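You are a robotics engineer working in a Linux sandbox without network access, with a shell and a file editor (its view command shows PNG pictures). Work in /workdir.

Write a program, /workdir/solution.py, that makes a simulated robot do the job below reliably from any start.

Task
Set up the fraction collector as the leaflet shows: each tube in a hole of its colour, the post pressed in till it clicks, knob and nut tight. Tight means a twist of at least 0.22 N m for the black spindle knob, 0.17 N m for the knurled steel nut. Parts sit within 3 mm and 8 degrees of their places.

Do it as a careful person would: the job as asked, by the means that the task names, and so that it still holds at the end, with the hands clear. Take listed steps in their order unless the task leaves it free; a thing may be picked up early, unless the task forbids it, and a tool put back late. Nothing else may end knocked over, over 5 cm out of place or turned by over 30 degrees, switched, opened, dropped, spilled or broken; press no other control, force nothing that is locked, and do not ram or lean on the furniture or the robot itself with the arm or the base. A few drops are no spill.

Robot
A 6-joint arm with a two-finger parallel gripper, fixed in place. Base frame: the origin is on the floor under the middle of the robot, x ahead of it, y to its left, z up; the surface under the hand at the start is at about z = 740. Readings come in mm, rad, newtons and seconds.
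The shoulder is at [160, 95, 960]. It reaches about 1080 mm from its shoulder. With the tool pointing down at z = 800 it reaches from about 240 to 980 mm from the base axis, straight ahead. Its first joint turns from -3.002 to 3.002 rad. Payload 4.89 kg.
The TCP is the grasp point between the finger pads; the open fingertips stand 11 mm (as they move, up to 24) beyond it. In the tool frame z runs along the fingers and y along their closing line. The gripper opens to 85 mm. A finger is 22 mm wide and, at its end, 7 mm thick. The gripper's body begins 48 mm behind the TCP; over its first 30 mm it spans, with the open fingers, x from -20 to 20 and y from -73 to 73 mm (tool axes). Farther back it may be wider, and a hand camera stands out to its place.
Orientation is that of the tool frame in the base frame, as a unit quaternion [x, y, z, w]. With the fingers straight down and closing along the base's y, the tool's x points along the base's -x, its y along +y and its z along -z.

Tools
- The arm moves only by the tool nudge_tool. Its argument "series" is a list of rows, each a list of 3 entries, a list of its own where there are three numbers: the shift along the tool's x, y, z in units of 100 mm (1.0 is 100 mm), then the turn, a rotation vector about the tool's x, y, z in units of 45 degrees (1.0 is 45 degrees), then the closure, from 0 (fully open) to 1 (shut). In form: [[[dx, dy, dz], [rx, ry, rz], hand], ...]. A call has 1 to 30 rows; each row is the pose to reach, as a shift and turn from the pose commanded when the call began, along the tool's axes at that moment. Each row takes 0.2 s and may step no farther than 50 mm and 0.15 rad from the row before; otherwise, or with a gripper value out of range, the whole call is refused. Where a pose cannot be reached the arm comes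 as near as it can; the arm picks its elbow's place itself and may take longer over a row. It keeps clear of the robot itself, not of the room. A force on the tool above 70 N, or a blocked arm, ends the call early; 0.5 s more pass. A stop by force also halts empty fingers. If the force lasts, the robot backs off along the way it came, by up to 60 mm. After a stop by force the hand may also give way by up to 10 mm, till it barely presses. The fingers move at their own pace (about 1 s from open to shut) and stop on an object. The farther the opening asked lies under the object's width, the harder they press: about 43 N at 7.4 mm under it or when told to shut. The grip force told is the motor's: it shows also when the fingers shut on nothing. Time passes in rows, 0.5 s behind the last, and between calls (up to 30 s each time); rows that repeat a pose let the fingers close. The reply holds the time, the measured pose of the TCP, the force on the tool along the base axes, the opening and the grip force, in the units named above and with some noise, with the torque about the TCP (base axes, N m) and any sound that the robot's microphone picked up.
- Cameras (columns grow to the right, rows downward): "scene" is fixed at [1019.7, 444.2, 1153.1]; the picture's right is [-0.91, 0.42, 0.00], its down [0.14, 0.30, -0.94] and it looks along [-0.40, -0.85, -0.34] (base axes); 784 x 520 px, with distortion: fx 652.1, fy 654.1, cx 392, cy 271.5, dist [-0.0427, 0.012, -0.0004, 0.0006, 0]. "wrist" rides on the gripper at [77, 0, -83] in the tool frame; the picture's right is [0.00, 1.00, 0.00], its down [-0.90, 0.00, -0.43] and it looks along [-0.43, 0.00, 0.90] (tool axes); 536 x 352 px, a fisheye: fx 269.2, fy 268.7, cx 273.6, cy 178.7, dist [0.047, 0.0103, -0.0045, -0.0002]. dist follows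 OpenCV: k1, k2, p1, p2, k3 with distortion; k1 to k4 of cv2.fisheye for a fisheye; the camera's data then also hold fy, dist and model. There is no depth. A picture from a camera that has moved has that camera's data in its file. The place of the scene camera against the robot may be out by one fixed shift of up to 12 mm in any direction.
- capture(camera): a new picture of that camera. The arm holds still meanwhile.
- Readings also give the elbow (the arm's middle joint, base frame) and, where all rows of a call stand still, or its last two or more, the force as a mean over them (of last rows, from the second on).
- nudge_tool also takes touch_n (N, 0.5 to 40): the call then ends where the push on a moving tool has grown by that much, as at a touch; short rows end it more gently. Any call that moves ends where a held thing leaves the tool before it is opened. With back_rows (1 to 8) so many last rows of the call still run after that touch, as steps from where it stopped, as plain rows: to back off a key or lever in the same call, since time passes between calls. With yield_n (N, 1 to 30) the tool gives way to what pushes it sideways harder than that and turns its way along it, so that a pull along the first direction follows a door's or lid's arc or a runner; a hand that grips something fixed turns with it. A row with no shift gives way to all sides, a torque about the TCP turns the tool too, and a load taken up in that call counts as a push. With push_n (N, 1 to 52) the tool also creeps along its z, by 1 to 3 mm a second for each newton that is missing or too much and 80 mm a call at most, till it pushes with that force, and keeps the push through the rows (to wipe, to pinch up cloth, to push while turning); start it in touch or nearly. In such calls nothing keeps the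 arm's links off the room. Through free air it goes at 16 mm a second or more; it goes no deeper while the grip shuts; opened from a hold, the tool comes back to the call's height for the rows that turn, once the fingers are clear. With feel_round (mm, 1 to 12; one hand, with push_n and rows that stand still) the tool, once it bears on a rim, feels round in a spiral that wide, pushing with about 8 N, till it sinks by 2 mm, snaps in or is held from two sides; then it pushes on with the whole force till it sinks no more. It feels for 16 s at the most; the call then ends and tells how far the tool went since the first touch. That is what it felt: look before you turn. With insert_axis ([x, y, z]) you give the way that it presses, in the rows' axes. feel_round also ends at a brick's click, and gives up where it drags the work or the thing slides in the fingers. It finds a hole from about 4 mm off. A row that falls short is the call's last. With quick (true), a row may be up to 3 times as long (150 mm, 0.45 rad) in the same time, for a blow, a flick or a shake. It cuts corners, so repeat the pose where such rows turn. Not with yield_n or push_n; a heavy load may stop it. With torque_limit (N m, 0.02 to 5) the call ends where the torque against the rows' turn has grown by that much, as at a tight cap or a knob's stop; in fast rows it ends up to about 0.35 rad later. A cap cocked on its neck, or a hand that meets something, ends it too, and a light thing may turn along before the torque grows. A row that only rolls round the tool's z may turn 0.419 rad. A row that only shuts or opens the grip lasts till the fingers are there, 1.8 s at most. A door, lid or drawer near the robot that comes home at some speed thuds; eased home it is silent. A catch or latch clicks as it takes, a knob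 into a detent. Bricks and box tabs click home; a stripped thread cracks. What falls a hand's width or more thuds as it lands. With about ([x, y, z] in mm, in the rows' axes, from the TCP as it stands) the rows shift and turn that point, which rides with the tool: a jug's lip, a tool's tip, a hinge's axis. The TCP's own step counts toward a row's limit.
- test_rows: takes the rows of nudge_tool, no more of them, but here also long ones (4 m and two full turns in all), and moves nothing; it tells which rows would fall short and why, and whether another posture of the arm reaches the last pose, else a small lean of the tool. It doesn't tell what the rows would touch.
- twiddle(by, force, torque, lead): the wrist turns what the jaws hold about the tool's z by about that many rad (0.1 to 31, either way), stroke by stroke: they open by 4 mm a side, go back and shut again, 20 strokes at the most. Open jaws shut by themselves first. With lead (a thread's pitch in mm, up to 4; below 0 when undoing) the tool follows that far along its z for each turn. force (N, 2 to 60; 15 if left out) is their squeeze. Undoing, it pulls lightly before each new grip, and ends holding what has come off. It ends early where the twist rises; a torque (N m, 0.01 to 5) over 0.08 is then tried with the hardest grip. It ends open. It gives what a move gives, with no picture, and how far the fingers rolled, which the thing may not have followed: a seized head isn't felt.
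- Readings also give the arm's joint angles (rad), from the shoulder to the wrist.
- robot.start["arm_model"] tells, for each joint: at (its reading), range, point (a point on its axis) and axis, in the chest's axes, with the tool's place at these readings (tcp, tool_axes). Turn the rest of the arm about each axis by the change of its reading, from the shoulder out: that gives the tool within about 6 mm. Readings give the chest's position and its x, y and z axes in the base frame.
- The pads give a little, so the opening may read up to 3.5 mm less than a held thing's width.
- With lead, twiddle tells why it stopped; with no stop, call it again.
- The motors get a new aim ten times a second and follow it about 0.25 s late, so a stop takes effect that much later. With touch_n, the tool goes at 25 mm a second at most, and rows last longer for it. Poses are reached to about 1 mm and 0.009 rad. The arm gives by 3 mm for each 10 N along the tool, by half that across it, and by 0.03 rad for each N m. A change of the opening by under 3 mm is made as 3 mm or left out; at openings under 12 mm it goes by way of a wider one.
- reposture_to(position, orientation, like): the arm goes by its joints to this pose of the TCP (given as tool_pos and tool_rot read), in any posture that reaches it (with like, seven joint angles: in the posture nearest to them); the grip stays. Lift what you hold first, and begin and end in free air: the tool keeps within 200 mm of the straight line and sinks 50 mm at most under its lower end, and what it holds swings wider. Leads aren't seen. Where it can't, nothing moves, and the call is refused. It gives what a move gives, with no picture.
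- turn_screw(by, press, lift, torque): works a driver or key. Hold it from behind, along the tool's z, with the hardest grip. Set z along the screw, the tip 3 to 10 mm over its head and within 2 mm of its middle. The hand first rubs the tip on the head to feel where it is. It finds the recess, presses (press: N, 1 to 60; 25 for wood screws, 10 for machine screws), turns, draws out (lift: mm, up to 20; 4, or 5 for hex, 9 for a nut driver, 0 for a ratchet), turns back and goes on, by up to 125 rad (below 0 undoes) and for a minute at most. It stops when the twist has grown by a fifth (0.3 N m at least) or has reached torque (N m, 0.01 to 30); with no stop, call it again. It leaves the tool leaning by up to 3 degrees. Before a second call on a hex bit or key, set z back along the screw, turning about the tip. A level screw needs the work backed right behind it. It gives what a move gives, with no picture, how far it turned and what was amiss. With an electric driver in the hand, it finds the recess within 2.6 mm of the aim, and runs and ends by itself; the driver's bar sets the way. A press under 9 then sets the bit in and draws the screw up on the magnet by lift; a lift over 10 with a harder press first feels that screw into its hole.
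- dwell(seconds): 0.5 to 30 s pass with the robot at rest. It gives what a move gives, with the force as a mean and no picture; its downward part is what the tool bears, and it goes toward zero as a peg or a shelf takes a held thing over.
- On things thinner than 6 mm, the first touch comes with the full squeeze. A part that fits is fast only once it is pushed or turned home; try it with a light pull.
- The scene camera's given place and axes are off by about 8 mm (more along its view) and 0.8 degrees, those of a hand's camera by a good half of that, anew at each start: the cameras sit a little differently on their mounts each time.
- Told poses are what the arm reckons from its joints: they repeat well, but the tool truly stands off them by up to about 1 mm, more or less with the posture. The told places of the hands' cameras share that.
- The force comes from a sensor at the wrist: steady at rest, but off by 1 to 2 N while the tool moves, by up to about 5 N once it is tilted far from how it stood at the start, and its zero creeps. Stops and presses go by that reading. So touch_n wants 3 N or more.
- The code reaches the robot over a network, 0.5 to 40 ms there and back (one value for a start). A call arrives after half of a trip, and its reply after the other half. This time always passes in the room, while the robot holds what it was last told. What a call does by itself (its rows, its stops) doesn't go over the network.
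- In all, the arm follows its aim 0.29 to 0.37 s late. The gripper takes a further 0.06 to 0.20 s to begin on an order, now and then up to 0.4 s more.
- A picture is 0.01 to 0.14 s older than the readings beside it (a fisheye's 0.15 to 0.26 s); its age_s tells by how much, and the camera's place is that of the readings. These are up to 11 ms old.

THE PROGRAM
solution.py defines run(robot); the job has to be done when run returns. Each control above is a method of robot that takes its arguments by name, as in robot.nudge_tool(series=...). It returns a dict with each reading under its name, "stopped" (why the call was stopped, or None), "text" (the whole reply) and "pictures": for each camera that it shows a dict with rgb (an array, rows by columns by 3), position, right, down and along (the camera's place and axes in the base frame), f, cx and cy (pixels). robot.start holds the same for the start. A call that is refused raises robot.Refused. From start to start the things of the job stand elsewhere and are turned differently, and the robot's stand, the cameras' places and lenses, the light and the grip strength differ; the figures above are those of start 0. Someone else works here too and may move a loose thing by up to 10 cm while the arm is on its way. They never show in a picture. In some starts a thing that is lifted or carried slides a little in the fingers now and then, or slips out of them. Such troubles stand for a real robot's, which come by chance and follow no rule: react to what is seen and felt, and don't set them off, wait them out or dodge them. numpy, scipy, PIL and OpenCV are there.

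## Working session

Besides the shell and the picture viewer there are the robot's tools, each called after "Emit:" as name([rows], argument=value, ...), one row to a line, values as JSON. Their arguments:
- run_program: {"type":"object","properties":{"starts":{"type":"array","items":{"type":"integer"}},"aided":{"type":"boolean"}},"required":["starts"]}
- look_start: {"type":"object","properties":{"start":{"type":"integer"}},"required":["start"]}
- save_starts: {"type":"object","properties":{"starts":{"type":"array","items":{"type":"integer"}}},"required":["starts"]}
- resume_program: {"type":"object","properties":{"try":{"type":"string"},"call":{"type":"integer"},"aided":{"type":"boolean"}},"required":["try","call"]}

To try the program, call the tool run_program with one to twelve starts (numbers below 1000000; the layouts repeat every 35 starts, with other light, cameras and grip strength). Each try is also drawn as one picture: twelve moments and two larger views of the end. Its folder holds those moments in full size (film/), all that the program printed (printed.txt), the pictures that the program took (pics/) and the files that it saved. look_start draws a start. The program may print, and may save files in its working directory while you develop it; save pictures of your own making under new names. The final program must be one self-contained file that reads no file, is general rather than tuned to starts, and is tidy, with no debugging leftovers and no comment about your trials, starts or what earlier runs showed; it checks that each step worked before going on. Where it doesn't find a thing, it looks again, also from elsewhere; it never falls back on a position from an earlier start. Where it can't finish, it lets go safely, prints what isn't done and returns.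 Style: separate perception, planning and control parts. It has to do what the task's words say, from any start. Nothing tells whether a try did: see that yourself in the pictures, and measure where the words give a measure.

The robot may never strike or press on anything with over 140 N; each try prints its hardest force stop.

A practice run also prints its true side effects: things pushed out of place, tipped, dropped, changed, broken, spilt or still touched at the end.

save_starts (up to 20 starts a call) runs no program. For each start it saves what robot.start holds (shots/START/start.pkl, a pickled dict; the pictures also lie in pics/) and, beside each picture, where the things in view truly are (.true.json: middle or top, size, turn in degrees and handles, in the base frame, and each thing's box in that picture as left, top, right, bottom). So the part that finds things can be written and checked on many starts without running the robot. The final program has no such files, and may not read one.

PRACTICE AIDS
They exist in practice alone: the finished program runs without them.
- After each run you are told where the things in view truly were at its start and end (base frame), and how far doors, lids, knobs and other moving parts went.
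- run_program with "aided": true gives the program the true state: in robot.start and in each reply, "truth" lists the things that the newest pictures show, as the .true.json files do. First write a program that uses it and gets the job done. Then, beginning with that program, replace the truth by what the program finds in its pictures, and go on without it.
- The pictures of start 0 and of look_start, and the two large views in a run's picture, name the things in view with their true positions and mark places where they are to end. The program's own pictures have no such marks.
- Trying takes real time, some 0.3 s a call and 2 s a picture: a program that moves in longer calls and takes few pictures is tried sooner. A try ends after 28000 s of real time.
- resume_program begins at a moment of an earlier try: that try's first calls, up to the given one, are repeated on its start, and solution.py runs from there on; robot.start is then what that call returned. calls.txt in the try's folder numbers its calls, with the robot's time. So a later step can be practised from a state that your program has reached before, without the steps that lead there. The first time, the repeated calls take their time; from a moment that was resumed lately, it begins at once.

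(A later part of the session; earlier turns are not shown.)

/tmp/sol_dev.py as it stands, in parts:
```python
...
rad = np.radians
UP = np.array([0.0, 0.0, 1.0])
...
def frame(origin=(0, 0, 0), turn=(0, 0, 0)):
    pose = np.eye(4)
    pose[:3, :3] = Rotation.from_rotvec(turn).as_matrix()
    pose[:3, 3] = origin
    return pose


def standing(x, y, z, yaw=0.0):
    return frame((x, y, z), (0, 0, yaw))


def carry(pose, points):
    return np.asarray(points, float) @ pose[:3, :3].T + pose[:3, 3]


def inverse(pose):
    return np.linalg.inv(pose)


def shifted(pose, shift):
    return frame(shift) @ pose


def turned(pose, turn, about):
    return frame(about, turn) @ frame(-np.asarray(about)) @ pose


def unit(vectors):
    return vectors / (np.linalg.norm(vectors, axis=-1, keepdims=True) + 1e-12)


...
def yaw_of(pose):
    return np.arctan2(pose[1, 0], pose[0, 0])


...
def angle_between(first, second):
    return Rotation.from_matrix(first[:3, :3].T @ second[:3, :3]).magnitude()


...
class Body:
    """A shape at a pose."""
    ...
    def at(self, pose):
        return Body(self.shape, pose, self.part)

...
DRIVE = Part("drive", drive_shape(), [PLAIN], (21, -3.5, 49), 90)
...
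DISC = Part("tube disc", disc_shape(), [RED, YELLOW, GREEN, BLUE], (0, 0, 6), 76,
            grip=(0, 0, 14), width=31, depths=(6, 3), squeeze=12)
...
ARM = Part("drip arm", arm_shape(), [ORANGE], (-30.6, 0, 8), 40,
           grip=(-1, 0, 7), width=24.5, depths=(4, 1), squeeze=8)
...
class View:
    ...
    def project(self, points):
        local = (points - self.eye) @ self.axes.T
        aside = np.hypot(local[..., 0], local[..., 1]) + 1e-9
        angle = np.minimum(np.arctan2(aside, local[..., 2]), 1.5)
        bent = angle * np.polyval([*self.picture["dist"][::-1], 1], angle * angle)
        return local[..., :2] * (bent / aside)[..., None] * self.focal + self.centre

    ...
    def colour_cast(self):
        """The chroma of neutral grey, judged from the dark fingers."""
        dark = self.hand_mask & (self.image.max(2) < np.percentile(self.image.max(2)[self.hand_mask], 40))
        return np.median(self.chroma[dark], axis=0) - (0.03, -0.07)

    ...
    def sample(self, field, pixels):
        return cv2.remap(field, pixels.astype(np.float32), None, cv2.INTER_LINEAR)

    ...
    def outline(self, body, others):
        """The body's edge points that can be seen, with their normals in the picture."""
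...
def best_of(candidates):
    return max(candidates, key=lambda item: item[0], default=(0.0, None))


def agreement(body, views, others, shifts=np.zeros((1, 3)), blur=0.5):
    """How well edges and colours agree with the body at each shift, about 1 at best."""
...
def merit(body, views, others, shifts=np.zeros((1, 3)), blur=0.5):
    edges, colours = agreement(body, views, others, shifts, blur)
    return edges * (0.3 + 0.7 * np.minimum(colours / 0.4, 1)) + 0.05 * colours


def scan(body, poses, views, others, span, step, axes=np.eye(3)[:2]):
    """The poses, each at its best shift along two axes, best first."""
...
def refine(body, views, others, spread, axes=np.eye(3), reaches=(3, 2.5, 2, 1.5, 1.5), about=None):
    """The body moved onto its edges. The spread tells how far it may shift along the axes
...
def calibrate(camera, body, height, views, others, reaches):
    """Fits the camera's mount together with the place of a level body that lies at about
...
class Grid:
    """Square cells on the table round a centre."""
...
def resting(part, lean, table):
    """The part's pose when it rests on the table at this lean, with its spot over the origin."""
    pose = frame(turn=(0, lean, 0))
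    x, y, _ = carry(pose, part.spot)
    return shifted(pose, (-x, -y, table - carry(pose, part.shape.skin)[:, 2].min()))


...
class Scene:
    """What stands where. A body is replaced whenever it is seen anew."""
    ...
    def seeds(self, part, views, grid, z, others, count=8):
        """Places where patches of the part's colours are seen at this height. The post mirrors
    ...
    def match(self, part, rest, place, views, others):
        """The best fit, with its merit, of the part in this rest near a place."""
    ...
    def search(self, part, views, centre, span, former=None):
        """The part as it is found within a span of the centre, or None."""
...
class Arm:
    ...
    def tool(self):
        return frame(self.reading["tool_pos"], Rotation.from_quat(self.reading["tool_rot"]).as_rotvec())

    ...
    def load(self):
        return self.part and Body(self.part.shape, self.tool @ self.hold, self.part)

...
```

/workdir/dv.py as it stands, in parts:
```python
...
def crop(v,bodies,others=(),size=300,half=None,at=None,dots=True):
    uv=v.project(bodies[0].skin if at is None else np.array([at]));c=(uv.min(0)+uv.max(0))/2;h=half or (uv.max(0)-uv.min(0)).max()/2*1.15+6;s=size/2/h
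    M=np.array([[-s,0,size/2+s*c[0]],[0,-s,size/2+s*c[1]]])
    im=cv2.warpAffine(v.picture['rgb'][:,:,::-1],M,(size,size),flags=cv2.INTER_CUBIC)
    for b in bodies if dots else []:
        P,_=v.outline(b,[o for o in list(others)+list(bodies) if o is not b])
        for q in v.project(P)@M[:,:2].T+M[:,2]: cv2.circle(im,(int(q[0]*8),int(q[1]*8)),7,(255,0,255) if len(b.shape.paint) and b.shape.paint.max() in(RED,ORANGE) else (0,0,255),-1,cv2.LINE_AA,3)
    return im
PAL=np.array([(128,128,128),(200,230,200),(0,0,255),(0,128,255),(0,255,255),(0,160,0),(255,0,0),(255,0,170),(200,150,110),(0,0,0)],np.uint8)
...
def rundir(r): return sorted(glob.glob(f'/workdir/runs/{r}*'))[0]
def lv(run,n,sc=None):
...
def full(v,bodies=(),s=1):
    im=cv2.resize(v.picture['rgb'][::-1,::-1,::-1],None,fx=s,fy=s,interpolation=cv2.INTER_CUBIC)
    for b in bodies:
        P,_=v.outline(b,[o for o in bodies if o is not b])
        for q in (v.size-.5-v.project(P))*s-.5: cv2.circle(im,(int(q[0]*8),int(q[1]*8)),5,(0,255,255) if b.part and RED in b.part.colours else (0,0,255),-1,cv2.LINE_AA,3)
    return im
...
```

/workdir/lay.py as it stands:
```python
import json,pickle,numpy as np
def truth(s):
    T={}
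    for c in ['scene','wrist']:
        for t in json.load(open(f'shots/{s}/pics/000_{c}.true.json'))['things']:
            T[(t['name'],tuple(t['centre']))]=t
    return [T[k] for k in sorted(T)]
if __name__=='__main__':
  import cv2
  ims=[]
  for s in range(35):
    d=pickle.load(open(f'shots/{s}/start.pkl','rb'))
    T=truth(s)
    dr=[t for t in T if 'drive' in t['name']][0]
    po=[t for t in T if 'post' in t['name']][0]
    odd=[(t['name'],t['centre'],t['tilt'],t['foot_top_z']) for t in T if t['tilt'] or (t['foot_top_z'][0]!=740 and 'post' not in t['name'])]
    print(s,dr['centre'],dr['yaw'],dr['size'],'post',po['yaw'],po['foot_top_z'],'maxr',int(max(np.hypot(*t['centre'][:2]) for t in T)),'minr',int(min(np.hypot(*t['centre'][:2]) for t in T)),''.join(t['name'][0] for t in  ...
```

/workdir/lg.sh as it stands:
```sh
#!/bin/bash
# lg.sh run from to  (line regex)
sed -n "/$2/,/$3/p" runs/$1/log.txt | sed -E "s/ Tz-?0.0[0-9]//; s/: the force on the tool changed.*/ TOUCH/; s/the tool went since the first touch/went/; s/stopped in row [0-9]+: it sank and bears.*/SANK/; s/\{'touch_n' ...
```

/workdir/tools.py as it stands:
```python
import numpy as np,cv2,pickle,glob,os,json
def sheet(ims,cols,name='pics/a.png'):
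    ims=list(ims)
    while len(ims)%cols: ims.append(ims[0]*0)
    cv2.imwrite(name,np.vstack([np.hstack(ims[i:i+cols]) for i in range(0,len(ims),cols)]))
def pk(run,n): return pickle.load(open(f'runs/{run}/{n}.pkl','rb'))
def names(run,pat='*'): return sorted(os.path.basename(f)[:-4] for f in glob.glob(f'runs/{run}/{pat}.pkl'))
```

```bash
cd /workdir && export OMP_NUM_THREADS=1 && cat > t15.py <<'E'
from dv import *
def held(load, view):
    axes, grip = view.tool[:3, :3], carry(load.pose, load.part.grip)
    roll = 0.03 if load.part in (DISC, ARM) else 0.002
    fit = refine(load, [view], [], (2, 1, 0.15, 0.002, 0.003, roll), axes, (4, 3, 2, 1.5, 1.5), grip)
    across = np.cross(axes[:, 1], UP)
    poses = [shifted(turned(load.pose, pitch * axes[:, 1], grip), -4 * UP) for pitch in rad((0, -5, 5, -11, 11, -18, 18))]
    out=[]
    for pose in scan(load, poses, [view], [], 10, 1.0, np.array([UP, 0.25 * across]))[:3]:
        b=refine(load.at(pose), [view], [], (0.4, 1, 0.4, 0.002, 0.03, roll), axes, about=grip)
        d=carry(b.pose,load.part.grip)-grip;a=np.degrees(angle_between(b.pose,load.pose))
        out.append((merit(b,[view],[])[0]-0.015*abs(d@across)-0.008*a,b))
    return merit(fit, [view], [])[0],fit,best_of(out)
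if __name__=='__main__':
 for r in sys.argv[1:]:
  out=[];st=[];hold=None;last=-9;miss=[]
  for f in sorted(glob.glob(rundir(r)+'/v*.pkl')):
    d=pickle.load(open(f,'rb'))
    if not d['part']: continue
    n=int(f[-7:-4]);v,sc=lv(r,n)
    if n!=last+1: hold=d['hold0']
    last=n;b=v.held.at(v.tool@hold);s,fit,(m,sl)=held(b,v);st.append(s);G=lambda b:carry(b.pose,b.part.grip)
    if m-s>.0: out.append('%d %s %.2f/%.2f d%s a%.0f'%(n,d['part'][:8],s,m,np.round(G(sl)-G(fit))[2],np.degrees(angle_between(sl.pose,fit.pose))))
    if s>.25: hold=inverse(v.tool)@fit.pose
    if n%2:
      for nm,b2 in (('z5',fit.at(shifted(fit.pose,5*UP))),('p8',fit.at(turned(fit.pose,rad(8)*v.tool[:3,1],G(fit))))):
        s2,f2,(m2,sl2)=held(b2,v);w=sl2 if m2-.06>s2 else f2;e=w.origin-fit.origin
        if np.linalg.norm(e[:2])>2.5: miss.append('%d%s:%s %.2f/%.2f e%.0f'%(n,d['part'][:4],nm,s2,m2,np.linalg.norm(e[:2])))
  print(r,len(st),'min %.2f'%min(st),'; '.join(out),'\n    MISS','; '.join(miss))
E
(python t15.py 018_start1 018_start18 018_start2 018_start26 > /tmp/a.txt &  python t15.py 018_start3 018_start4 018_start9 017_start7 > /tmp/b.txt; wait); cat /tmp/a.txt /tmp/b.txt
```

```text
018_start1 35 min 0.54 18 turntabl 0.64/0.65 d0.0 a1; 20 turntabl 0.70/0.71 d0.0 a0; 30 knob 0.69/0.70 d-2.0 a1; 31 knob 0.67/0.69 d-1.0 a0; 46 blue tub 0.66/0.67 d0.0 a0; 55 red tube 0.66/0.68 d-2.0 a0; 60 green tu 0.64/0.65 d-1.0 a0; 65 green tu 0.67/0.68 d1.0 a0; 70 green tu 0.71/0.73 d-1.0 a1; 86 nut 0.82/0.83 d-0.0 a0; 87 nut 0.54/0.57 d-3.0 a1; 97 drip cup 0.59/0.59 d0.0 a0 
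    MISS 51red :p8 0.47/0.50 e8; 61gree:p8 0.53/0.55 e8; 75post:p8 0.48/0.70 e4; 81drip:p8 0.52/0.74 e3; 97drip:p8 0.49/0.54 e5
018_start18 37 min 0.36 24 tube dis 0.86/0.86 d0.0 a0; 26 tube dis 0.80/0.80 d0.0 a0; 30 knob 0.65/0.66 d-2.0 a0; 35 yellow t 0.58/0.59 d-1.0 a0; 45 blue tub 0.70/0.70 d-0.0 a0; 55 red tube 0.62/0.64 d-2.0 a0; 61 green tu 0.63/0.64 d-2.0 a0; 65 green tu 0.62/0.65 d-2.0 a0; 76 post 0.71/0.73 d-1.0 a0; 80 drip arm 0.79/0.80 d-1.0 a1; 81 drip arm 0.84/0.86 d-1.0 a1; 82 drip arm 0.81/0.87 d-2.0 a0; 88 nut 0.67/0.68 d-3.0 a0; 95 drop cou 0.52/0.56 d-1.0 a5; 96 drop cou 0.56/0.60 d-1.0 a1; 101 drip cup 0.72/0.74 d-2.0 a0; 102 drip cup 0.52/0.52 d-3.0 a1 
    MISS 51red :p8 0.52/0.55 e8; 61gree:p8 0.48/0.52 e8; 71gree:p8 0.45/0.47 e9; 95drop:z5 0.04/0.58 e4; 95drop:p8 0.31/0.53 e3; 101drip:p8 0.49/0.72 e3
018_start2 38 min 0.12 18 turntabl 0.62/0.71 d1.0 a0; 19 turntabl 0.75/0.81 d1.0 a0; 20 turntabl 0.70/0.71 d0.0 a0; 25 tube dis 0.80/0.81 d0.0 a0; 26 tube dis 0.79/0.79 d0.0 a0; 30 knob 0.23/0.60 d3.0 a0; 31 knob 0.12/0.68 d4.0 a1; 34 knob 0.63/0.67 d-2.0 a0; 35 knob 0.57/0.60 d-2.0 a0; 40 yellow t 0.67/0.68 d0.0 a1; 69 green tu 0.58/0.59 d-2.0 a0; 75 green tu 0.64/0.64 d-0.0 a0; 80 post 0.60/0.68 d-4.0 a4; 85 drip arm 0.72/0.78 d-1.0 a2; 86 drip arm 0.75/0.79 d-1.0 a1; 96 drop cou 0.62/0.62 d-2.0 a0; 97 drop cou 0.54/0.54 d-3.0 a0 
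    MISS 31knob:z5 0.62/0.70 e3; 79post:p8 0.38/0.57 e8; 101drip:p8 0.51/0.70 e4
018_start26 34 min 0.43 20 turntabl 0.68/0.69 d-0.0 a0; 40 blue tub 0.63/0.63 d-1.0 a0; 45 blue tub 0.52/0.57 d1.0 a0; 65 green tu 0.71/0.72 d0.0 a0; 70 green tu 0.67/0.68 d-1.0 a0; 71 green tu 0.68/0.68 d1.0 a0; 76 post 0.74/0.75 d-1.0 a0; 80 drip arm 0.81/0.83 d-1.0 a0; 81 drip arm 0.86/0.87 d-1.0 a0; 86 nut 0.79/0.80 d0.0 a0; 91 drop cou 0.61/0.62 d-1.0 a1; 94 drop cou 0.65/0.71 d-2.0 a1; 95 drop cou 0.43/0.54 d-0.0 a0 
    MISS 75post:p8 0.49/0.70 e4; 95drop:z5 0.01/0.52 e3
018_start3 36 min 0.43 24 tube dis 0.80/0.81 d0.0 a0; 25 tube dis 0.80/0.81 d0.0 a0; 26 tube dis 0.77/0.77 d0.0 a0; 30 knob 0.60/0.63 d-2.0 a0; 31 knob 0.61/0.66 d-2.0 a0; 36 yellow t 0.66/0.67 d-0.0 a1; 61 green tu 0.53/0.54 d-1.0 a1; 71 green tu 0.67/0.67 d0.0 a0; 89 drip arm 0.79/0.81 d-1.0 a1; 90 drip arm 0.81/0.83 d-1.0 a1; 91 drip arm 0.81/0.84 d-1.0 a1; 96 nut 0.43/0.43 d-2.0 a0; 97 nut 0.65/0.67 d-3.0 a0 
    MISS 61gree:p8 0.49/0.49 e8; 75post:p8 0.52/0.58 e12; 107drip:z5 0.21/0.82 e3
018_start4 37 min 0.51 18 turntabl 0.58/0.60 d0.0 a0; 19 turntabl 0.71/0.73 d0.0 a0; 20 turntabl 0.69/0.71 d1.0 a0; 30 knob 0.56/0.59 d-2.0 a0; 31 knob 0.58/0.62 d-2.0 a0; 36 yellow t 0.72/0.73 d-0.0 a1; 40 blue tub 0.62/0.64 d-1.0 a0; 41 blue tub 0.63/0.63 d1.0 a1; 45 blue tub 0.65/0.66 d-1.0 a0; 55 red tube 0.70/0.71 d-0.0 a1; 75 post 0.66/0.67 d-1.0 a0; 80 drip arm 0.80/0.82 d-2.0 a1; 82 drip arm 0.78/0.84 d-2.0 a0; 91 nut 0.67/0.69 d-3.0 a0 
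    MISS 51red :p8 0.58/0.58 e9; 71gree:p8 0.45/0.49 e9; 101drip:p8 0.45/0.51 e6
018_start9 35 min 0.16 18 turntabl 0.57/0.64 d1.0 a4; 19 turntabl 0.58/0.67 d-1.0 a1; 20 turntabl 0.58/0.75 d-1.0 a1; 25 tube dis 0.82/0.88 d1.0 a0; 26 tube dis 0.84/0.89 d1.0 a1; 27 tube dis 0.28/0.86 d-5.0 a1; 37 yellow t 0.48/0.65 d-1.0 a2; 46 blue tub 0.36/0.56 d-1.0 a0; 57 red tube 0.59/0.61 d-2.0 a1; 72 green tu 0.65/0.65 d0.0 a1; 73 green tu 0.63/0.63 d0.0 a0; 77 post 0.16/0.16 d5.0 a12; 84 drip arm 0.78/0.79 d0.0 a1; 85 drip arm 0.66/0.71 d1.0 a1; 101 drip cup 0.59/0.60 d-1.0 a1 
    MISS 37yell:p8 0.28/0.60 e3; 77post:p8 0.18/0.18 e12; 101drip:p8 0.56/0.58 e5
017_start7 44 min 0.47 18 turntabl 0.47/0.57 d1.0 a0; 19 turntabl 0.53/0.69 d1.0 a0; 20 turntabl 0.57/0.63 d1.0 a0; 26 tube dis 0.79/0.80 d0.0 a0; 27 tube dis 0.79/0.79 d0.0 a0; 32 tube dis 0.79/0.79 d0.0 a0; 36 knob 0.48/0.48 d-2.0 a0; 37 knob 0.56/0.57 d-1.0 a1; 44 yellow t 0.57/0.58 d-1.0 a0; 59 red tube 0.57/0.59 d-2.0 a0; 65 red tube 0.55/0.55 d1.0 a0; 79 green tu 0.62/0.64 d-1.0 a0; 84 post 0.62/0.64 d-2.0 a1; 85 post 0.65/0.68 d-3.0 a4; 89 drip arm 0.79/0.84 d-2.0 a1; 90 drip arm 0.83/0.87 d-2.0 a0; 91 drip arm 0.82/0.88 d-2.0 a0; 105 drop cou 0.58/0.59 d-1.0 a5 
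    MISS 41yell:p8 0.45/0.50 e9; 55blue:p8 0.55/0.61 e8; 65red :p8 0.61/0.61 e8; 85post:z5 0.38/0.68 e4; 85post:p8 0.50/0.66 e8; 109drip:p8 0.35/0.57 e5
```

```bash
cd /workdir && sed -n '1,/STEP turntable/p' runs/018_start9/log.txt | grep -v "^  \." | cut -c1-170 | sed -n '12,40p'; grep -h "^ view 1[1-6] " runs/018_start4/log.txt runs/018_start1/log.txt; sed -n '/STEP knob/,/set_down/p' runs/018_start2/log.txt | grep -v "^  \." | cut -c1-150
```

```text
 search tube disc tube disc(699.9,-152.1,0.5 y-117.3) 0.60 8s
 confirm [3, 6, 7, 10, 9, 8] 0.63 drive(799.3,161.5,0.8 y178.1) d [-3.   2.2 -0.8]
 search turntable turntable(709.4,381.5,1.9 y-0.0) 0.70 0s
 search drip arm drip arm(611.2,132.7,1.0 y80.5) 0.74 1s
 search drop counter drop counter(579.3,342.7,2.3 y0.0) 0.72 0s
 search yellow tube yellow tube(1032.4,-79.2,2.4 y-0.0) 0.53 0s
 search blue tube blue tube(746.4,7.8,2.4 y0.0) 0.58 1s
 search blue tube blue tube(761.0,581.4,1.4 y0.0) 0.51 1s
 search red tube red tube(961.9,-70.4,3.3 y0.0) 0.58 0s
 search red tube red tube(828.1,596.8,0.9 y0.0) 0.50 0s
 search green tube green tube(644.1,252.4,2.6 y0.0) 0.56 1s
 search green tube green tube(906.4,452.5,1.2 y0.0) 0.54 1s
 search green tube green tube(884.9,46.7,1.4 y0.0) 0.52 1s
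 search knob knob(584.2,410.0,2.4 y0.0) 0.65 1s
 search drip cup drip cup(589.8,209.4,-0.7 y-0.0) 0.64 1s
 search nut nut(491.0,151.7,0.5 y0.0) 0.64 1s
 search post post(791.1,511.4,4.6 y87.1) 0.35 4s
 view 11 698.0,-138.3,85.8 h127 t-0.1
 view 12 703.4,-151.5,65.4 h67 t18.3
 view 13 715.5,-159.4,63.0 h-13 t-0.1
 view 14 692.3,-133.8,85.9 h-93 t18.3
 view 15 678.0,-147.1,61.7 h-173 t-0.1
 confirm [14, 15] 0.01 tube disc(700.5,-143.3,-1.2 y-114.7) d [ 2.5  5.6 -1.2]
 search tube disc tube disc(698.3,-217.2,0.7 y-120.3) 0.47 0s
 confirm [15] 0.91 tube disc(698.4,-217.3,0.9 y-115.9) d [ 0.  -0.2  0.2]
survey 32s table 739.8 mount [ 4.5 -2.7  1.8  8.4  5.  -7. ] leaflet(907.9,187.0,0.0 y-90.5) tube disc(697.5,-216.3,-0.2 y-120.3) turntable(711.3,380.0,5.5 y-0.0) drip ar
== STEP turntable call 30
 view 11 743.9,119.9,81.0 h149 t-0.2
 view 12 754.7,113.7,63.0 h89 t17.9
 view 13 772.6,109.3,59.0 h9 t0.0
 view 14 742.4,117.5,82.1 h-71 t18.4
 view 15 727.2,102.3,58.5 h-151 t0.1
 view 16 595.3,593.3,76.2 h48 t-16.1
 view 11 562.7,120.1,83.4 h153 t0.2
 view 12 573.2,118.4,64.5 h93 t18.2
 view 13 593.8,122.5,60.4 h13 t0.2
 view 14 571.3,130.4,83.3 h-67 t17.7
 view 15 558.6,103.6,60.7 h-148 t0.0
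 view 16 225.2,647.4,66.4 h48 t-0.3
== STEP knob call 71
 grasp knob(448.8,-302.8,-0.7 y0.0) 448.8,-302.8,29.4 h-38 t0.0 o48 None slack 9.9 0.3s
 view 28 427.3,-437.2,73.5 h-38 t0.3
 view 29 448.8,-302.5,60.3 h-38 t-0.3
 confirm [28, 29] 0.63 knob(448.1,-302.9,0.3 y0.0) d [-0.7 -0.1  1. ]
 confirm [28, 29] 0.32 knob(448.9,-302.2,21.9 y180.0 l180) d [0.2 0.6 0.6]
 grasp knob(448.1,-302.9,0.3 y0.0) 448.1,-302.9,30.4 h-38 t0.0 o48 None slack 9.9 0.3s
 held 0.55 d [-3.8 -0.4 -1.8] a0.4
 view 30 482.7,-671.7,157.7 h-49 t0.0
 set_down 0.0
```

```bash
cd /workdir && export OMP_NUM_THREADS=1 && ./lg.sh 018_start2 "STEP knob" "insert seat" | head -32; python -c "
from dv import *
print([(t['name'],t['centre']) for t in truth(2) if 'knob' in t['name']])
ims=[]
for n in (29,30,31,34):
    v,sc=lv('018_start2',n)
    at=carry(v.tool,(0,0,10))
    ims.append(crop(v,[v.held] if v.held else sc.bodies,size=330,half=70,at=at))
sheet(ims,4)"
```

```text
== STEP knob call 71
 grasp knob(448.8,-302.8,-0.7 y0.0) 448.8,-302.8,29.4 h-38 t0.0 o48 None slack 9.9 0.3s
 .72 n21 427.3,-437.2,73.5 h-38 t0.3 F[ 0.3 0.2 -0.3] w48.0/0
 view 28 427.3,-437.2,73.5 h-38 t0.3
 .74 n13 448.8,-302.5,60.3 h-38 t-0.3 F[ 0.1 0.1 -0.4] w48.0/0
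 view 29 448.8,-302.5,60.3 h-38 t-0.3
 confirm [28, 29] 0.63 knob(448.1,-302.9,0.3 y0.0) d [-0.7 -0.1 1. ]
 confirm [28, 29] 0.32 knob(448.9,-302.2,21.9 y180.0 l180) d [0.2 0.6 0.6]
 grasp knob(448.1,-302.9,0.3 y0.0) 448.1,-302.9,30.4 h-38 t0.0 o48 None slack 9.9 0.3s
 .76 n3 447.6,-302.8,60.2 h-38 t-0.3 F[-0.2 0.6 0.2] w48.0/0
 .77 T5 n10 447.6,-302.9,30.4 h-38 t0.2 F[ 0.3 0.5 -0.5] w48.0/0
 .78 n3 447.7,-302.9,29.9 h-38 t0.2 F[ 0.3 0.6 -0.2] w34.8/30
 .79 n6 448.1,-303.2,80.0 h-38 t0.2 F[ 0.1 0.8 -0.3] w34.8/30
 .80 n15 482.7,-671.7,157.7 h-49 t0.0 F[ 0.3 0.6 -1. ] w34.3/29
 held 0.55 d [-3.8 -0.4 -1.8] a0.4
 view 30 482.7,-671.7,157.7 h-49 t0.0
 set_down 0.0
 .82 n13 275.5,-532.1,71.9 h-68 t-0.3 F[-0.1 0.4 -0.9] w34.3/29
 held 0.77 d [-0.3 0.8 -0. ] a0.0
 view 31 275.5,-532.1,71.9 h-68 t-0.3
 .84 n4 274.1,-533.8,46.8 h-68 t-0.2 F[ 0.3 0.2 -0.4] w34.3/28
 .85 T3.5 n15 274.0,-534.3,25.3 h-68 t-0.1 F[-0.1 1. 0.6] w34.3/29 stopped in row 14 TOUCH
 .86 n3 274.0,-534.3,25.3 h-68 t-0.1 F[0. 1. 0.1] w47.5/0
 .87 n6 273.8,-533.9,85.5 h-68 t-0.1 F[ 0. 0.8 -0.4] w47.5/0
!! TROUBLE the knob sat badly in the fingers
 grasp knob(276.0,-538.1,-2.6 y-30.1) 276.0,-538.0,27.6 h-68 t0.0 o48 None slack 9.9 0.4s
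 .88 n12 188.0,-642.5,71.3 h-68 t-0.1 F[ 0.2 0.2 -0.8] w47.5/0
 view 32 188.0,-642.5,71.3 h-68 t-0.1
 .90 n13 276.4,-537.2,57.6 h-69 t0.0 F[ 0.1 0.6 -0.7] w47.5/0
 view 33 276.4,-537.2,57.6 h-69 t0.0
 confirm [32, 33] 0.69 knob(275.0,-535.5,-0.4 y-30.1) d [-1. 2.5 2.2]
 confirm [32, 33] 0.29 knob(275.4,-535.3,20.3 y-149.9 l180) d [-0.5 2.8 0.9]
[('black spindle knob', [448.0, -302.0, 751.0])]
```

View /workdir/pics/a.png

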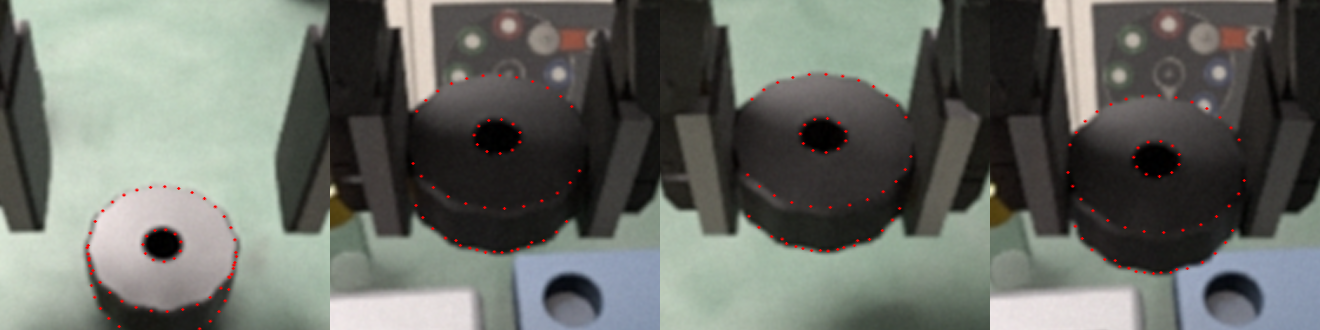

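```bash
cd /workdir && export OMP_NUM_THREADS=1 && cat > t16.py <<'E'
from dv import *
def evidence(body,view):
    points,normals=view.outline(body,[])
    pixels=view.project(points);apart=pixels[:,None]-pixels
    across=(apart*normals[:,None]).sum(2)
    share=1/np.exp(-(apart**2).sum(2)/72-across**2/3).sum(1)
    flow=view.sample(view.flow(0.5),pixels[None])[0]
    doubled = np.c_[normals[:, 0] ** 2 - normals[:, 1] ** 2, 2 * normals[:, 0] * normals[:, 1]]
    return share@(np.minimum((flow*doubled).sum(1),1)-.2),share.sum()
def cands(load, view):
    axes, grip = view.tool[:3, :3], carry(load.pose, load.part.grip)
    roll = 0.03 if load.part in (DISC, ARM) else 0.002
    C=[refine(load, [view], [], (1.5, 1, 0.15, 0.002, 0.003, roll), axes, (4, 3, 2, 1.5, 1.5), grip)]
    ray=unit(grip-view.eye);across=unit(np.cross(axes[:,1],ray));ray=np.cross(across,axes[:,1])
    for pitch in rad((0,-6,6,-13,13)):
      poses=[shifted(turned(load.pose, pitch * axes[:, 1], grip),d*ray) for d in (-5,0,5)]
      for pose in scan(load, poses, [view], [], 10, 0.8, np.array([across,.15*axes[:,1]]))[:2 if pitch==0 else 1]:
        C.append(refine(load.at(pose), [view], [], (1, .5, 1, 0.002, 0.03 if pitch else .005, roll), axes, about=grip))
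    out=[];n0=evidence(C[0],view)[1]
    for b in C:
        d=(carry(b.pose,load.part.grip)-grip)@axes
        out.append((merit(b,[view],[])[0],evidence(b,view)[0]/n0,d[0],d[2],np.degrees(angle_between(b.pose,load.pose)),*(b.origin-load.origin)@axes))
    return np.array(out),C
if __name__=='__main__':
 R=[];rng=np.random.default_rng(0)
 for r in sys.argv[2:]:
  last=-9
  for f in sorted(glob.glob(rundir(r)+'/v*.pkl')):
    d=pickle.load(open(f,'rb'))
    if not d['part']: continue
    n=int(f[-7:-4]);v,sc=lv(r,n)
    if n!=last+1: hold=d['hold0']
    last=n;b=v.held.at(v.tool@hold);o,C=cands(b,v);R.append((r,n,d['part'],(0,0,0),np.zeros(3),o));fit=C[0]
    if o[0,0]>.25: hold=inverse(v.tool)@fit.pose
    if o[0,0]>.4:
        a=rng.uniform(0,6.28);s=rng.uniform(3,8);p=rng.choice([0,0,8,-8]);A=v.tool[:3,:3]
        b2=fit.at(shifted(turned(fit.pose,-rad(p)*A[:,1],carry(fit.pose,fit.part.grip)),-A@[s*np.cos(a),0,s*np.sin(a)]))
        R.append((r,n,d['part'],(s*np.cos(a),s*np.sin(a),p),(fit.origin-b2.origin)@A,cands(b2,v)[0]))
 pickle.dump(R,open(sys.argv[1],'wb'))
E
(python t16.py /tmp/a.pk 018_start1 018_start18 018_start2 018_start26 &  python t16.py /tmp/b.pk 018_start3 018_start4 018_start9 017_start7; wait); cat > t17.py <<'E'
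import pickle,numpy as np
R=pickle.load(open('/tmp/a.pk','rb'))+pickle.load(open('/tmp/b.pk','rb'))
def run(col,m,kd,kp,show=0):
    fp=[];E=[]
    for r,n,part,tr,org,o in R:
        s=o[:,col]-kd*np.hypot(o[:,2],o[:,3])-kp*o[:,4]-m;s[0]=o[0,col];k=s.argmax();e=o[k,5:]-org
        if tr==(0,0,0):
            if k: fp.append('%s/%d %s x%.0f z%.0f a%.0f'%(r[9:],n,part[:7],*o[k,2:5]))
        else: E.append(abs(e[[0,2]]))
    E=np.array(E);print(col,m,kd,kp,'fp',len(fp),'x>2: %.2f x>3.5: %.2f z>2: %.2f z>3.5: %.2f'%((E[:,0]>2).mean(),(E[:,0]>3.5).mean(),(E[:,1]>2).mean(),(E[:,1]>3.5).mean()),'; '.join(fp) if show else '')
if __name__=='__main__':
  for col in (0,1):
    for a in ((.11,0,0),(.05,.01,.003),(.03,.015,.003),(.07,.005,.002)): run(col,*a,show=a[0]==.05)
E
python t17.py
```

```text
0 0.11 0 0 fp 13 x>2: 0.14 x>3.5: 0.07 z>2: 0.20 z>3.5: 0.05 
0 0.05 0.01 0.003 fp 16 x>2: 0.15 x>3.5: 0.06 z>2: 0.23 z>3.5: 0.07 2/18 turntab x-0 z-1 a0; 2/30 knob x-3 z-2 a0; 2/31 knob x-4 z-2 a0; 2/80 post x-3 z5 a5; 26/45 blue tu x0 z-1 a0; 26/95 drop co x-3 z4 a5; 9/18 turntab x-1 z1 a0; 9/20 turntab x-1 z1 a0; 9/25 tube di x0 z-1 a1; 9/27 tube di x1 z5 a0; 9/37 yellow  x0 z-0 a3; 9/46 blue tu x2 z1 a0; 9/77 post x1 z1 a0; 7/18 turntab x-0 z-1 a0; 7/19 turntab x-0 z-1 a0; 7/20 turntab x0 z-1 a0
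0 0.03 0.015 0.003 fp 28 x>2: 0.16 x>3.5: 0.06 z>2: 0.23 z>3.5: 0.07 
0 0.07 0.005 0.002 fp 14 x>2: 0.14 x>3.5: 0.05 z>2: 0.22 z>3.5: 0.06 
1 0.11 0 0 fp 12 x>2: 0.17 x>3.5: 0.07 z>2: 0.21 z>3.5: 0.07 
1 0.05 0.01 0.003 fp 19 x>2: 0.15 x>3.5: 0.06 z>2: 0.21 z>3.5: 0.06 18/95 drop co x-3 z4 a6; 2/19 turntab x0 z-1 a0; 2/30 knob x-3 z-2 a0; 2/31 knob x-3 z-2 a5; 2/80 post x-3 z5 a5; 26/45 blue tu x0 z-1 a0; 26/95 drop co x-3 z4 a5; 4/101 drip cu x1 z0 a0; 9/18 turntab x-1 z1 a0; 9/19 turntab x-1 z0 a0; 9/20 turntab x-1 z1 a0; 9/27 tube di x1 z5 a0; 9/37 yellow  x0 z-0 a3; 9/46 blue tu x2 z1 a0; 9/77 post x1 z1 a0; 7/18 turntab x-0 z-1 a0; 7/19 turntab x-0 z-1 a0; 7/20 turntab x0 z-1 a0; 7/105 drop co x0 z0 a5
1 0.03 0.015 0.003 fp 28 x>2: 0.16 x>3.5: 0.06 z>2: 0.22 z>3.5: 0.06 
1 0.07 0.005 0.002 fp 16 x>2: 0.15 x>3.5: 0.06 z>2: 0.20 z>3.5: 0.06 
```

```bash
cd /workdir && export OMP_NUM_THREADS=1 && cat > t12.py <<'E'
from dv import *
ims=[]
for run,n,n0 in (('018_start26',94,94),('018_start26',95,94),('018_start18',95,95),('017_start7',105,105),('018_start2',80,79),('018_start2',96,96)):
    v,sc=lv(run,n)
    d=pickle.load(open(f'{rundir(run)}/v{n0:03d}.pkl','rb'))
    load=v.held.at(v.tool@d['hold0']);axes, grip = v.tool[:3, :3], carry(load.pose, load.part.grip)
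    fit = refine(load, [v], [], (2, 1, 0.15, 0.002, 0.003,0.002), axes, (4, 3, 2, 1.5, 1.5), grip)
    ims+=[crop(v,[fit],size=400,half=50 if n!=80 else 90,at=fit.middle)]
sheet(ims,3)
E
python t12.py
```

```text
(no output)
```

View /workdir/pics/a.png

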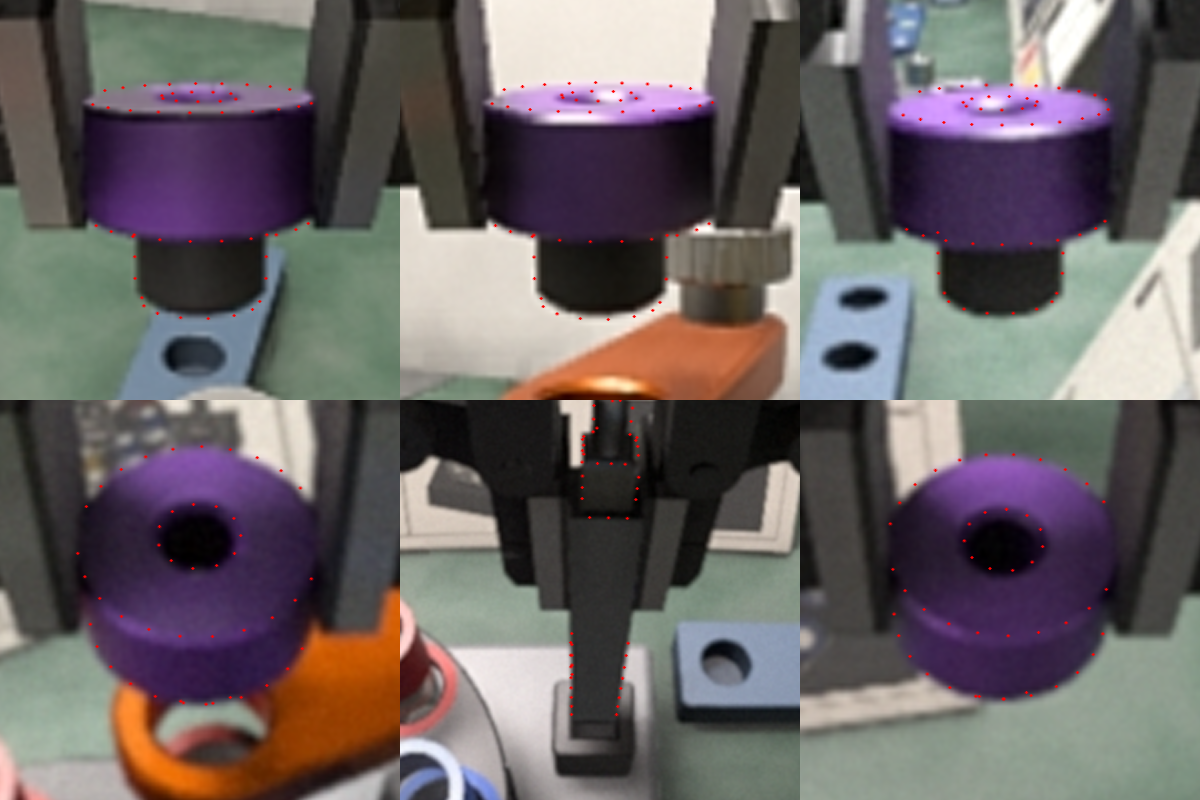

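```bash
cd /workdir && export OMP_NUM_THREADS=1 && cat > t18.py <<'E'
from dv import *
r='018_start5';sc=Scene();V=[lv(r,n,sc)[0] for n in range(1,8)]
sc.camera.cast=np.median([v.colour_cast() for v in V[:4]],0);print(sc.camera.cast)
dr=[t for t in truth(5) if 'drive' in t['name']][0];print(dr['centre'],dr['yaw'])
c=np.array(dr['centre']);g=Grid(c,560,8);rest=resting(DRIVE,0,740)
for s in sc.seeds(DRIVE,V[:4],g,789,[]):
    m,b=sc.match(DRIVE,rest,s,V[:4],[]);print(s,m,b and (b.middle,np.degrees(yaw_of(b.pose))))
m,b=sc.match(DRIVE,rest,c,V[:4],[]);print(m,b.middle,np.degrees(yaw_of(b.pose)),agreement(b,V[:4],[]))
sheet([full(v,[b]) for v in V[:4]]+[PAL[v.colours][::-1,::-1] for v in V[1:3]],2)
E
python t18.py
```

```text
[-0.004 -0.028]
[514.0, -556.0, 802.0] -135.0
[ 482. -532.    0.] 0.2968613782162342 (array([ 510.344, -552.485,  799.554]), np.float64(-136.99438702282038))
[ 714. -620.    0.] 0.2660962891525141 (array([ 724.156, -615.522,  802.15 ]), np.float64(-42.06240970600237))
[410. -28.   0.] 0.12050540931250808 (array([414.932, -19.863, 802.72 ]), np.float64(92.26090471084142))
[ 554. -324.    0.] 0.08449321331410514 (array([ 580.939, -348.186,  804.476]), np.float64(49.44453937667139))
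[ 538. -788.    0.] 0.15724820770893885 (array([ 557.85 , -770.595,  802.079]), np.float64(-138.45804223353488))
[ -22. -396.    0.] 0.10418089606435905 (array([ -38.539, -382.746,  801.743]), np.float64(-48.435568365376604))
[ 842. -100.    0.] 0.12961838016754532 (array([ 862.647, -123.523,  802.286]), np.float64(48.003192792947814))
[  98. -932.    0.] 0.07715045248056127 (array([  73.102, -950.312,  801.655]), np.float64(126.60008031262984))
0.29686137821623637 [ 510.344 -552.485  799.554] -136.99438702282092 (array([0.255]), array([0.845]))
```

View /workdir/pics/a.png

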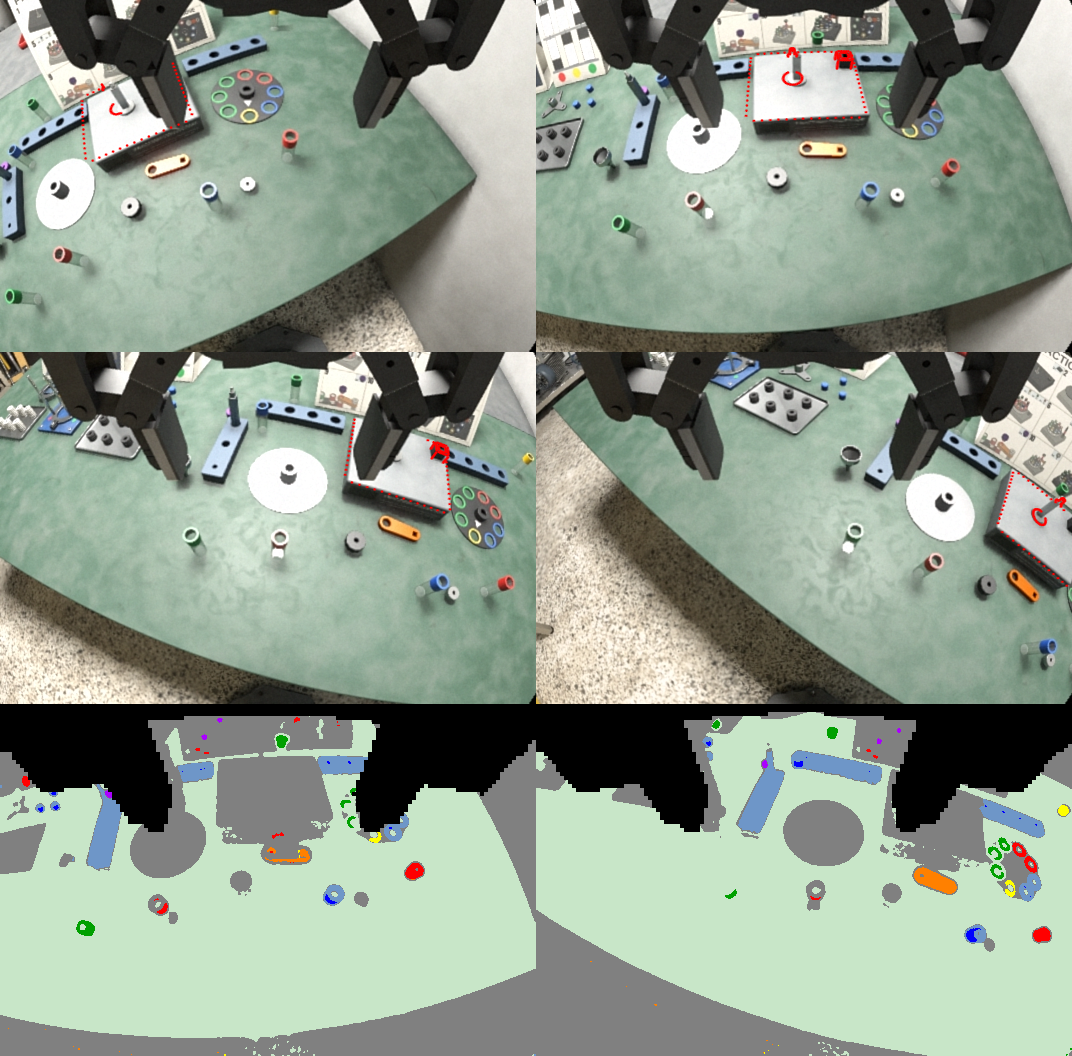

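```bash
cd /workdir && export OMP_NUM_THREADS=1 && cat >> t18.py <<'E'
print(dr['size'],[ [t for t in truth(s) if 'drive' in t['name']][0]['size'] for s in (0,1,9)])
T=standing(*c[:2],740,rad(dr['yaw']))@frame((-21,3.5,0));bt=Body(DRIVE.shape,T,DRIVE)
d=sc.search(DISC,V,c,600);print(d and d.middle,merit(d,V,[]))
d=calibrate(sc.camera,d,740,V,[b],(5,4,3,2,1.5));print(sc.camera.mount*[1,1,1,1e3,1e3,1e3],merit(d,V,[]))
m,b=sc.match(DRIVE,rest,c,V[:4],[]);print(m,b.middle,np.degrees(yaw_of(b.pose)))
m,b2=sc.match(DRIVE,rest,np.array([714,-620,0]),V[:4],[]);print(m)
sheet([crop(v,[b],size=400) for v in V[:3]],3)
E
python t18.py | tail -5
```

```text
[210.0, 177.0, 124.0] [[210.0, 177.0, 124.0], [210.0, 177.0, 124.0], [210.0, 177.0, 124.0]]
[ 326.691 -679.109  742.068] [0.405]
[  5.488   0.055 -15.025   3.408  -4.796  -1.78 ] [0.584]
0.49840408308153716 [ 514.236 -555.727  801.425] -134.80401494269782
0.16289546775902833
```

View /workdir/pics/a.png

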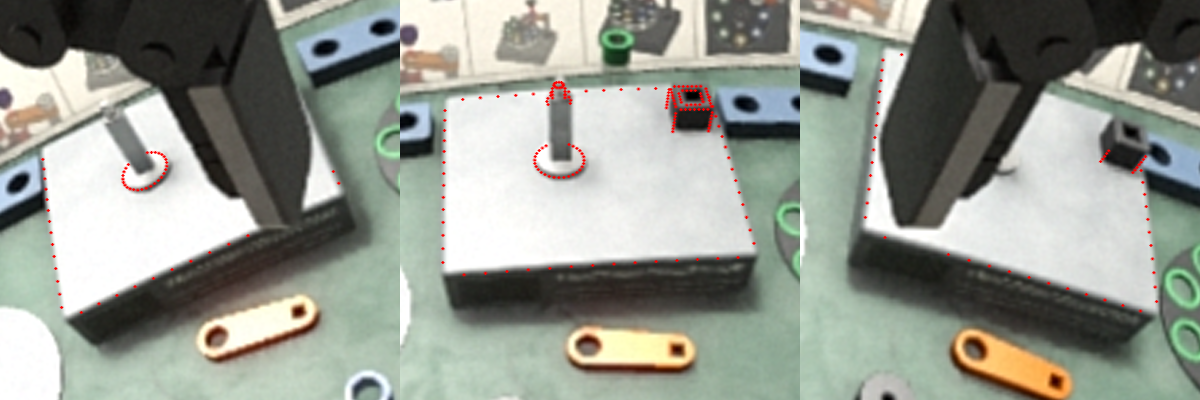

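```bash
cd /workdir && export OMP_NUM_THREADS=1 && cat > t17.py <<'E'
import pickle,numpy as np
R=pickle.load(open('/tmp/a.pk','rb'))+pickle.load(open('/tmp/b.pk','rb'))
def run(m,ka,kc,kp):
    fp=[];E=[]
    for r,n,part,tr,org,o in R:
        s=o[:,0]-ka*abs(-.66*o[:,2]+.75*o[:,3])-kc*abs(.75*o[:,2]+.66*o[:,3])-kp*o[:,4]-m;s[0]=o[0,0];k=s.argmax();e=o[k,5:]-org
        if tr==(0,0,0):
            if k and np.linalg.norm(e-o[0,5:])>2: fp.append('%s/%d %s x%.0f z%.0f a%.0f'%(r[9:],n,part[:7],*o[k,2:5]))
        else: E.append(abs(e[[0,2]]))
    E=np.array(E);print(m,ka,kc,kp,'x>2: %.2f x>3.5: %.2f z>2: %.2f z>3.5: %.2f'%((E[:,0]>2).mean(),(E[:,0]>3.5).mean(),(E[:,1]>2).mean(),(E[:,1]>3.5).mean()),'; '.join(fp))
for a in ((.07,.012,0,.003),(.07,.02,0,.003),(.1,.015,0,.004),(.05,.02,0,.006),(.07,.03,0,.003)): run(*a)
E
python t17.py
```

```text
0.07 0.012 0 0.003 x>2: 0.17 x>3.5: 0.06 z>2: 0.25 z>3.5: 0.08 2/30 knob x-3 z-2 a0; 2/31 knob x-4 z-2 a0; 26/95 drop co x-3 z4 a5; 9/27 tube di x1 z5 a0; 9/37 yellow  x0 z-0 a3; 9/77 post x1 z1 a0
0.07 0.02 0 0.003 x>2: 0.21 x>3.5: 0.08 z>2: 0.29 z>3.5: 0.11 2/30 knob x-3 z-2 a0; 2/31 knob x-4 z-2 a0; 26/95 drop co x-3 z4 a5; 9/27 tube di x1 z5 a0; 9/37 yellow  x0 z-0 a3; 9/77 post x1 z1 a0
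0.1 0.015 0 0.004 x>2: 0.20 x>3.5: 0.08 z>2: 0.29 z>3.5: 0.11 2/30 knob x-3 z-2 a0; 2/31 knob x-4 z-2 a0; 26/95 drop co x-3 z4 a5; 9/27 tube di x1 z5 a0; 9/37 yellow  x0 z-0 a3; 9/77 post x1 z1 a0
0.05 0.02 0 0.006 x>2: 0.20 x>3.5: 0.08 z>2: 0.27 z>3.5: 0.11 2/30 knob x-3 z-2 a0; 2/31 knob x-4 z-2 a0; 26/95 drop co x-3 z4 a0; 9/27 tube di x1 z5 a0; 9/37 yellow  x0 z-0 a3; 9/77 post x1 z1 a0
0.07 0.03 0 0.003 x>2: 0.25 x>3.5: 0.09 z>2: 0.34 z>3.5: 0.13 2/30 knob x-3 z-2 a0; 2/31 knob x-4 z-2 a0; 9/27 tube di x1 z5 a0; 9/37 yellow  x0 z-0 a3; 9/77 post x1 z1 a0
```

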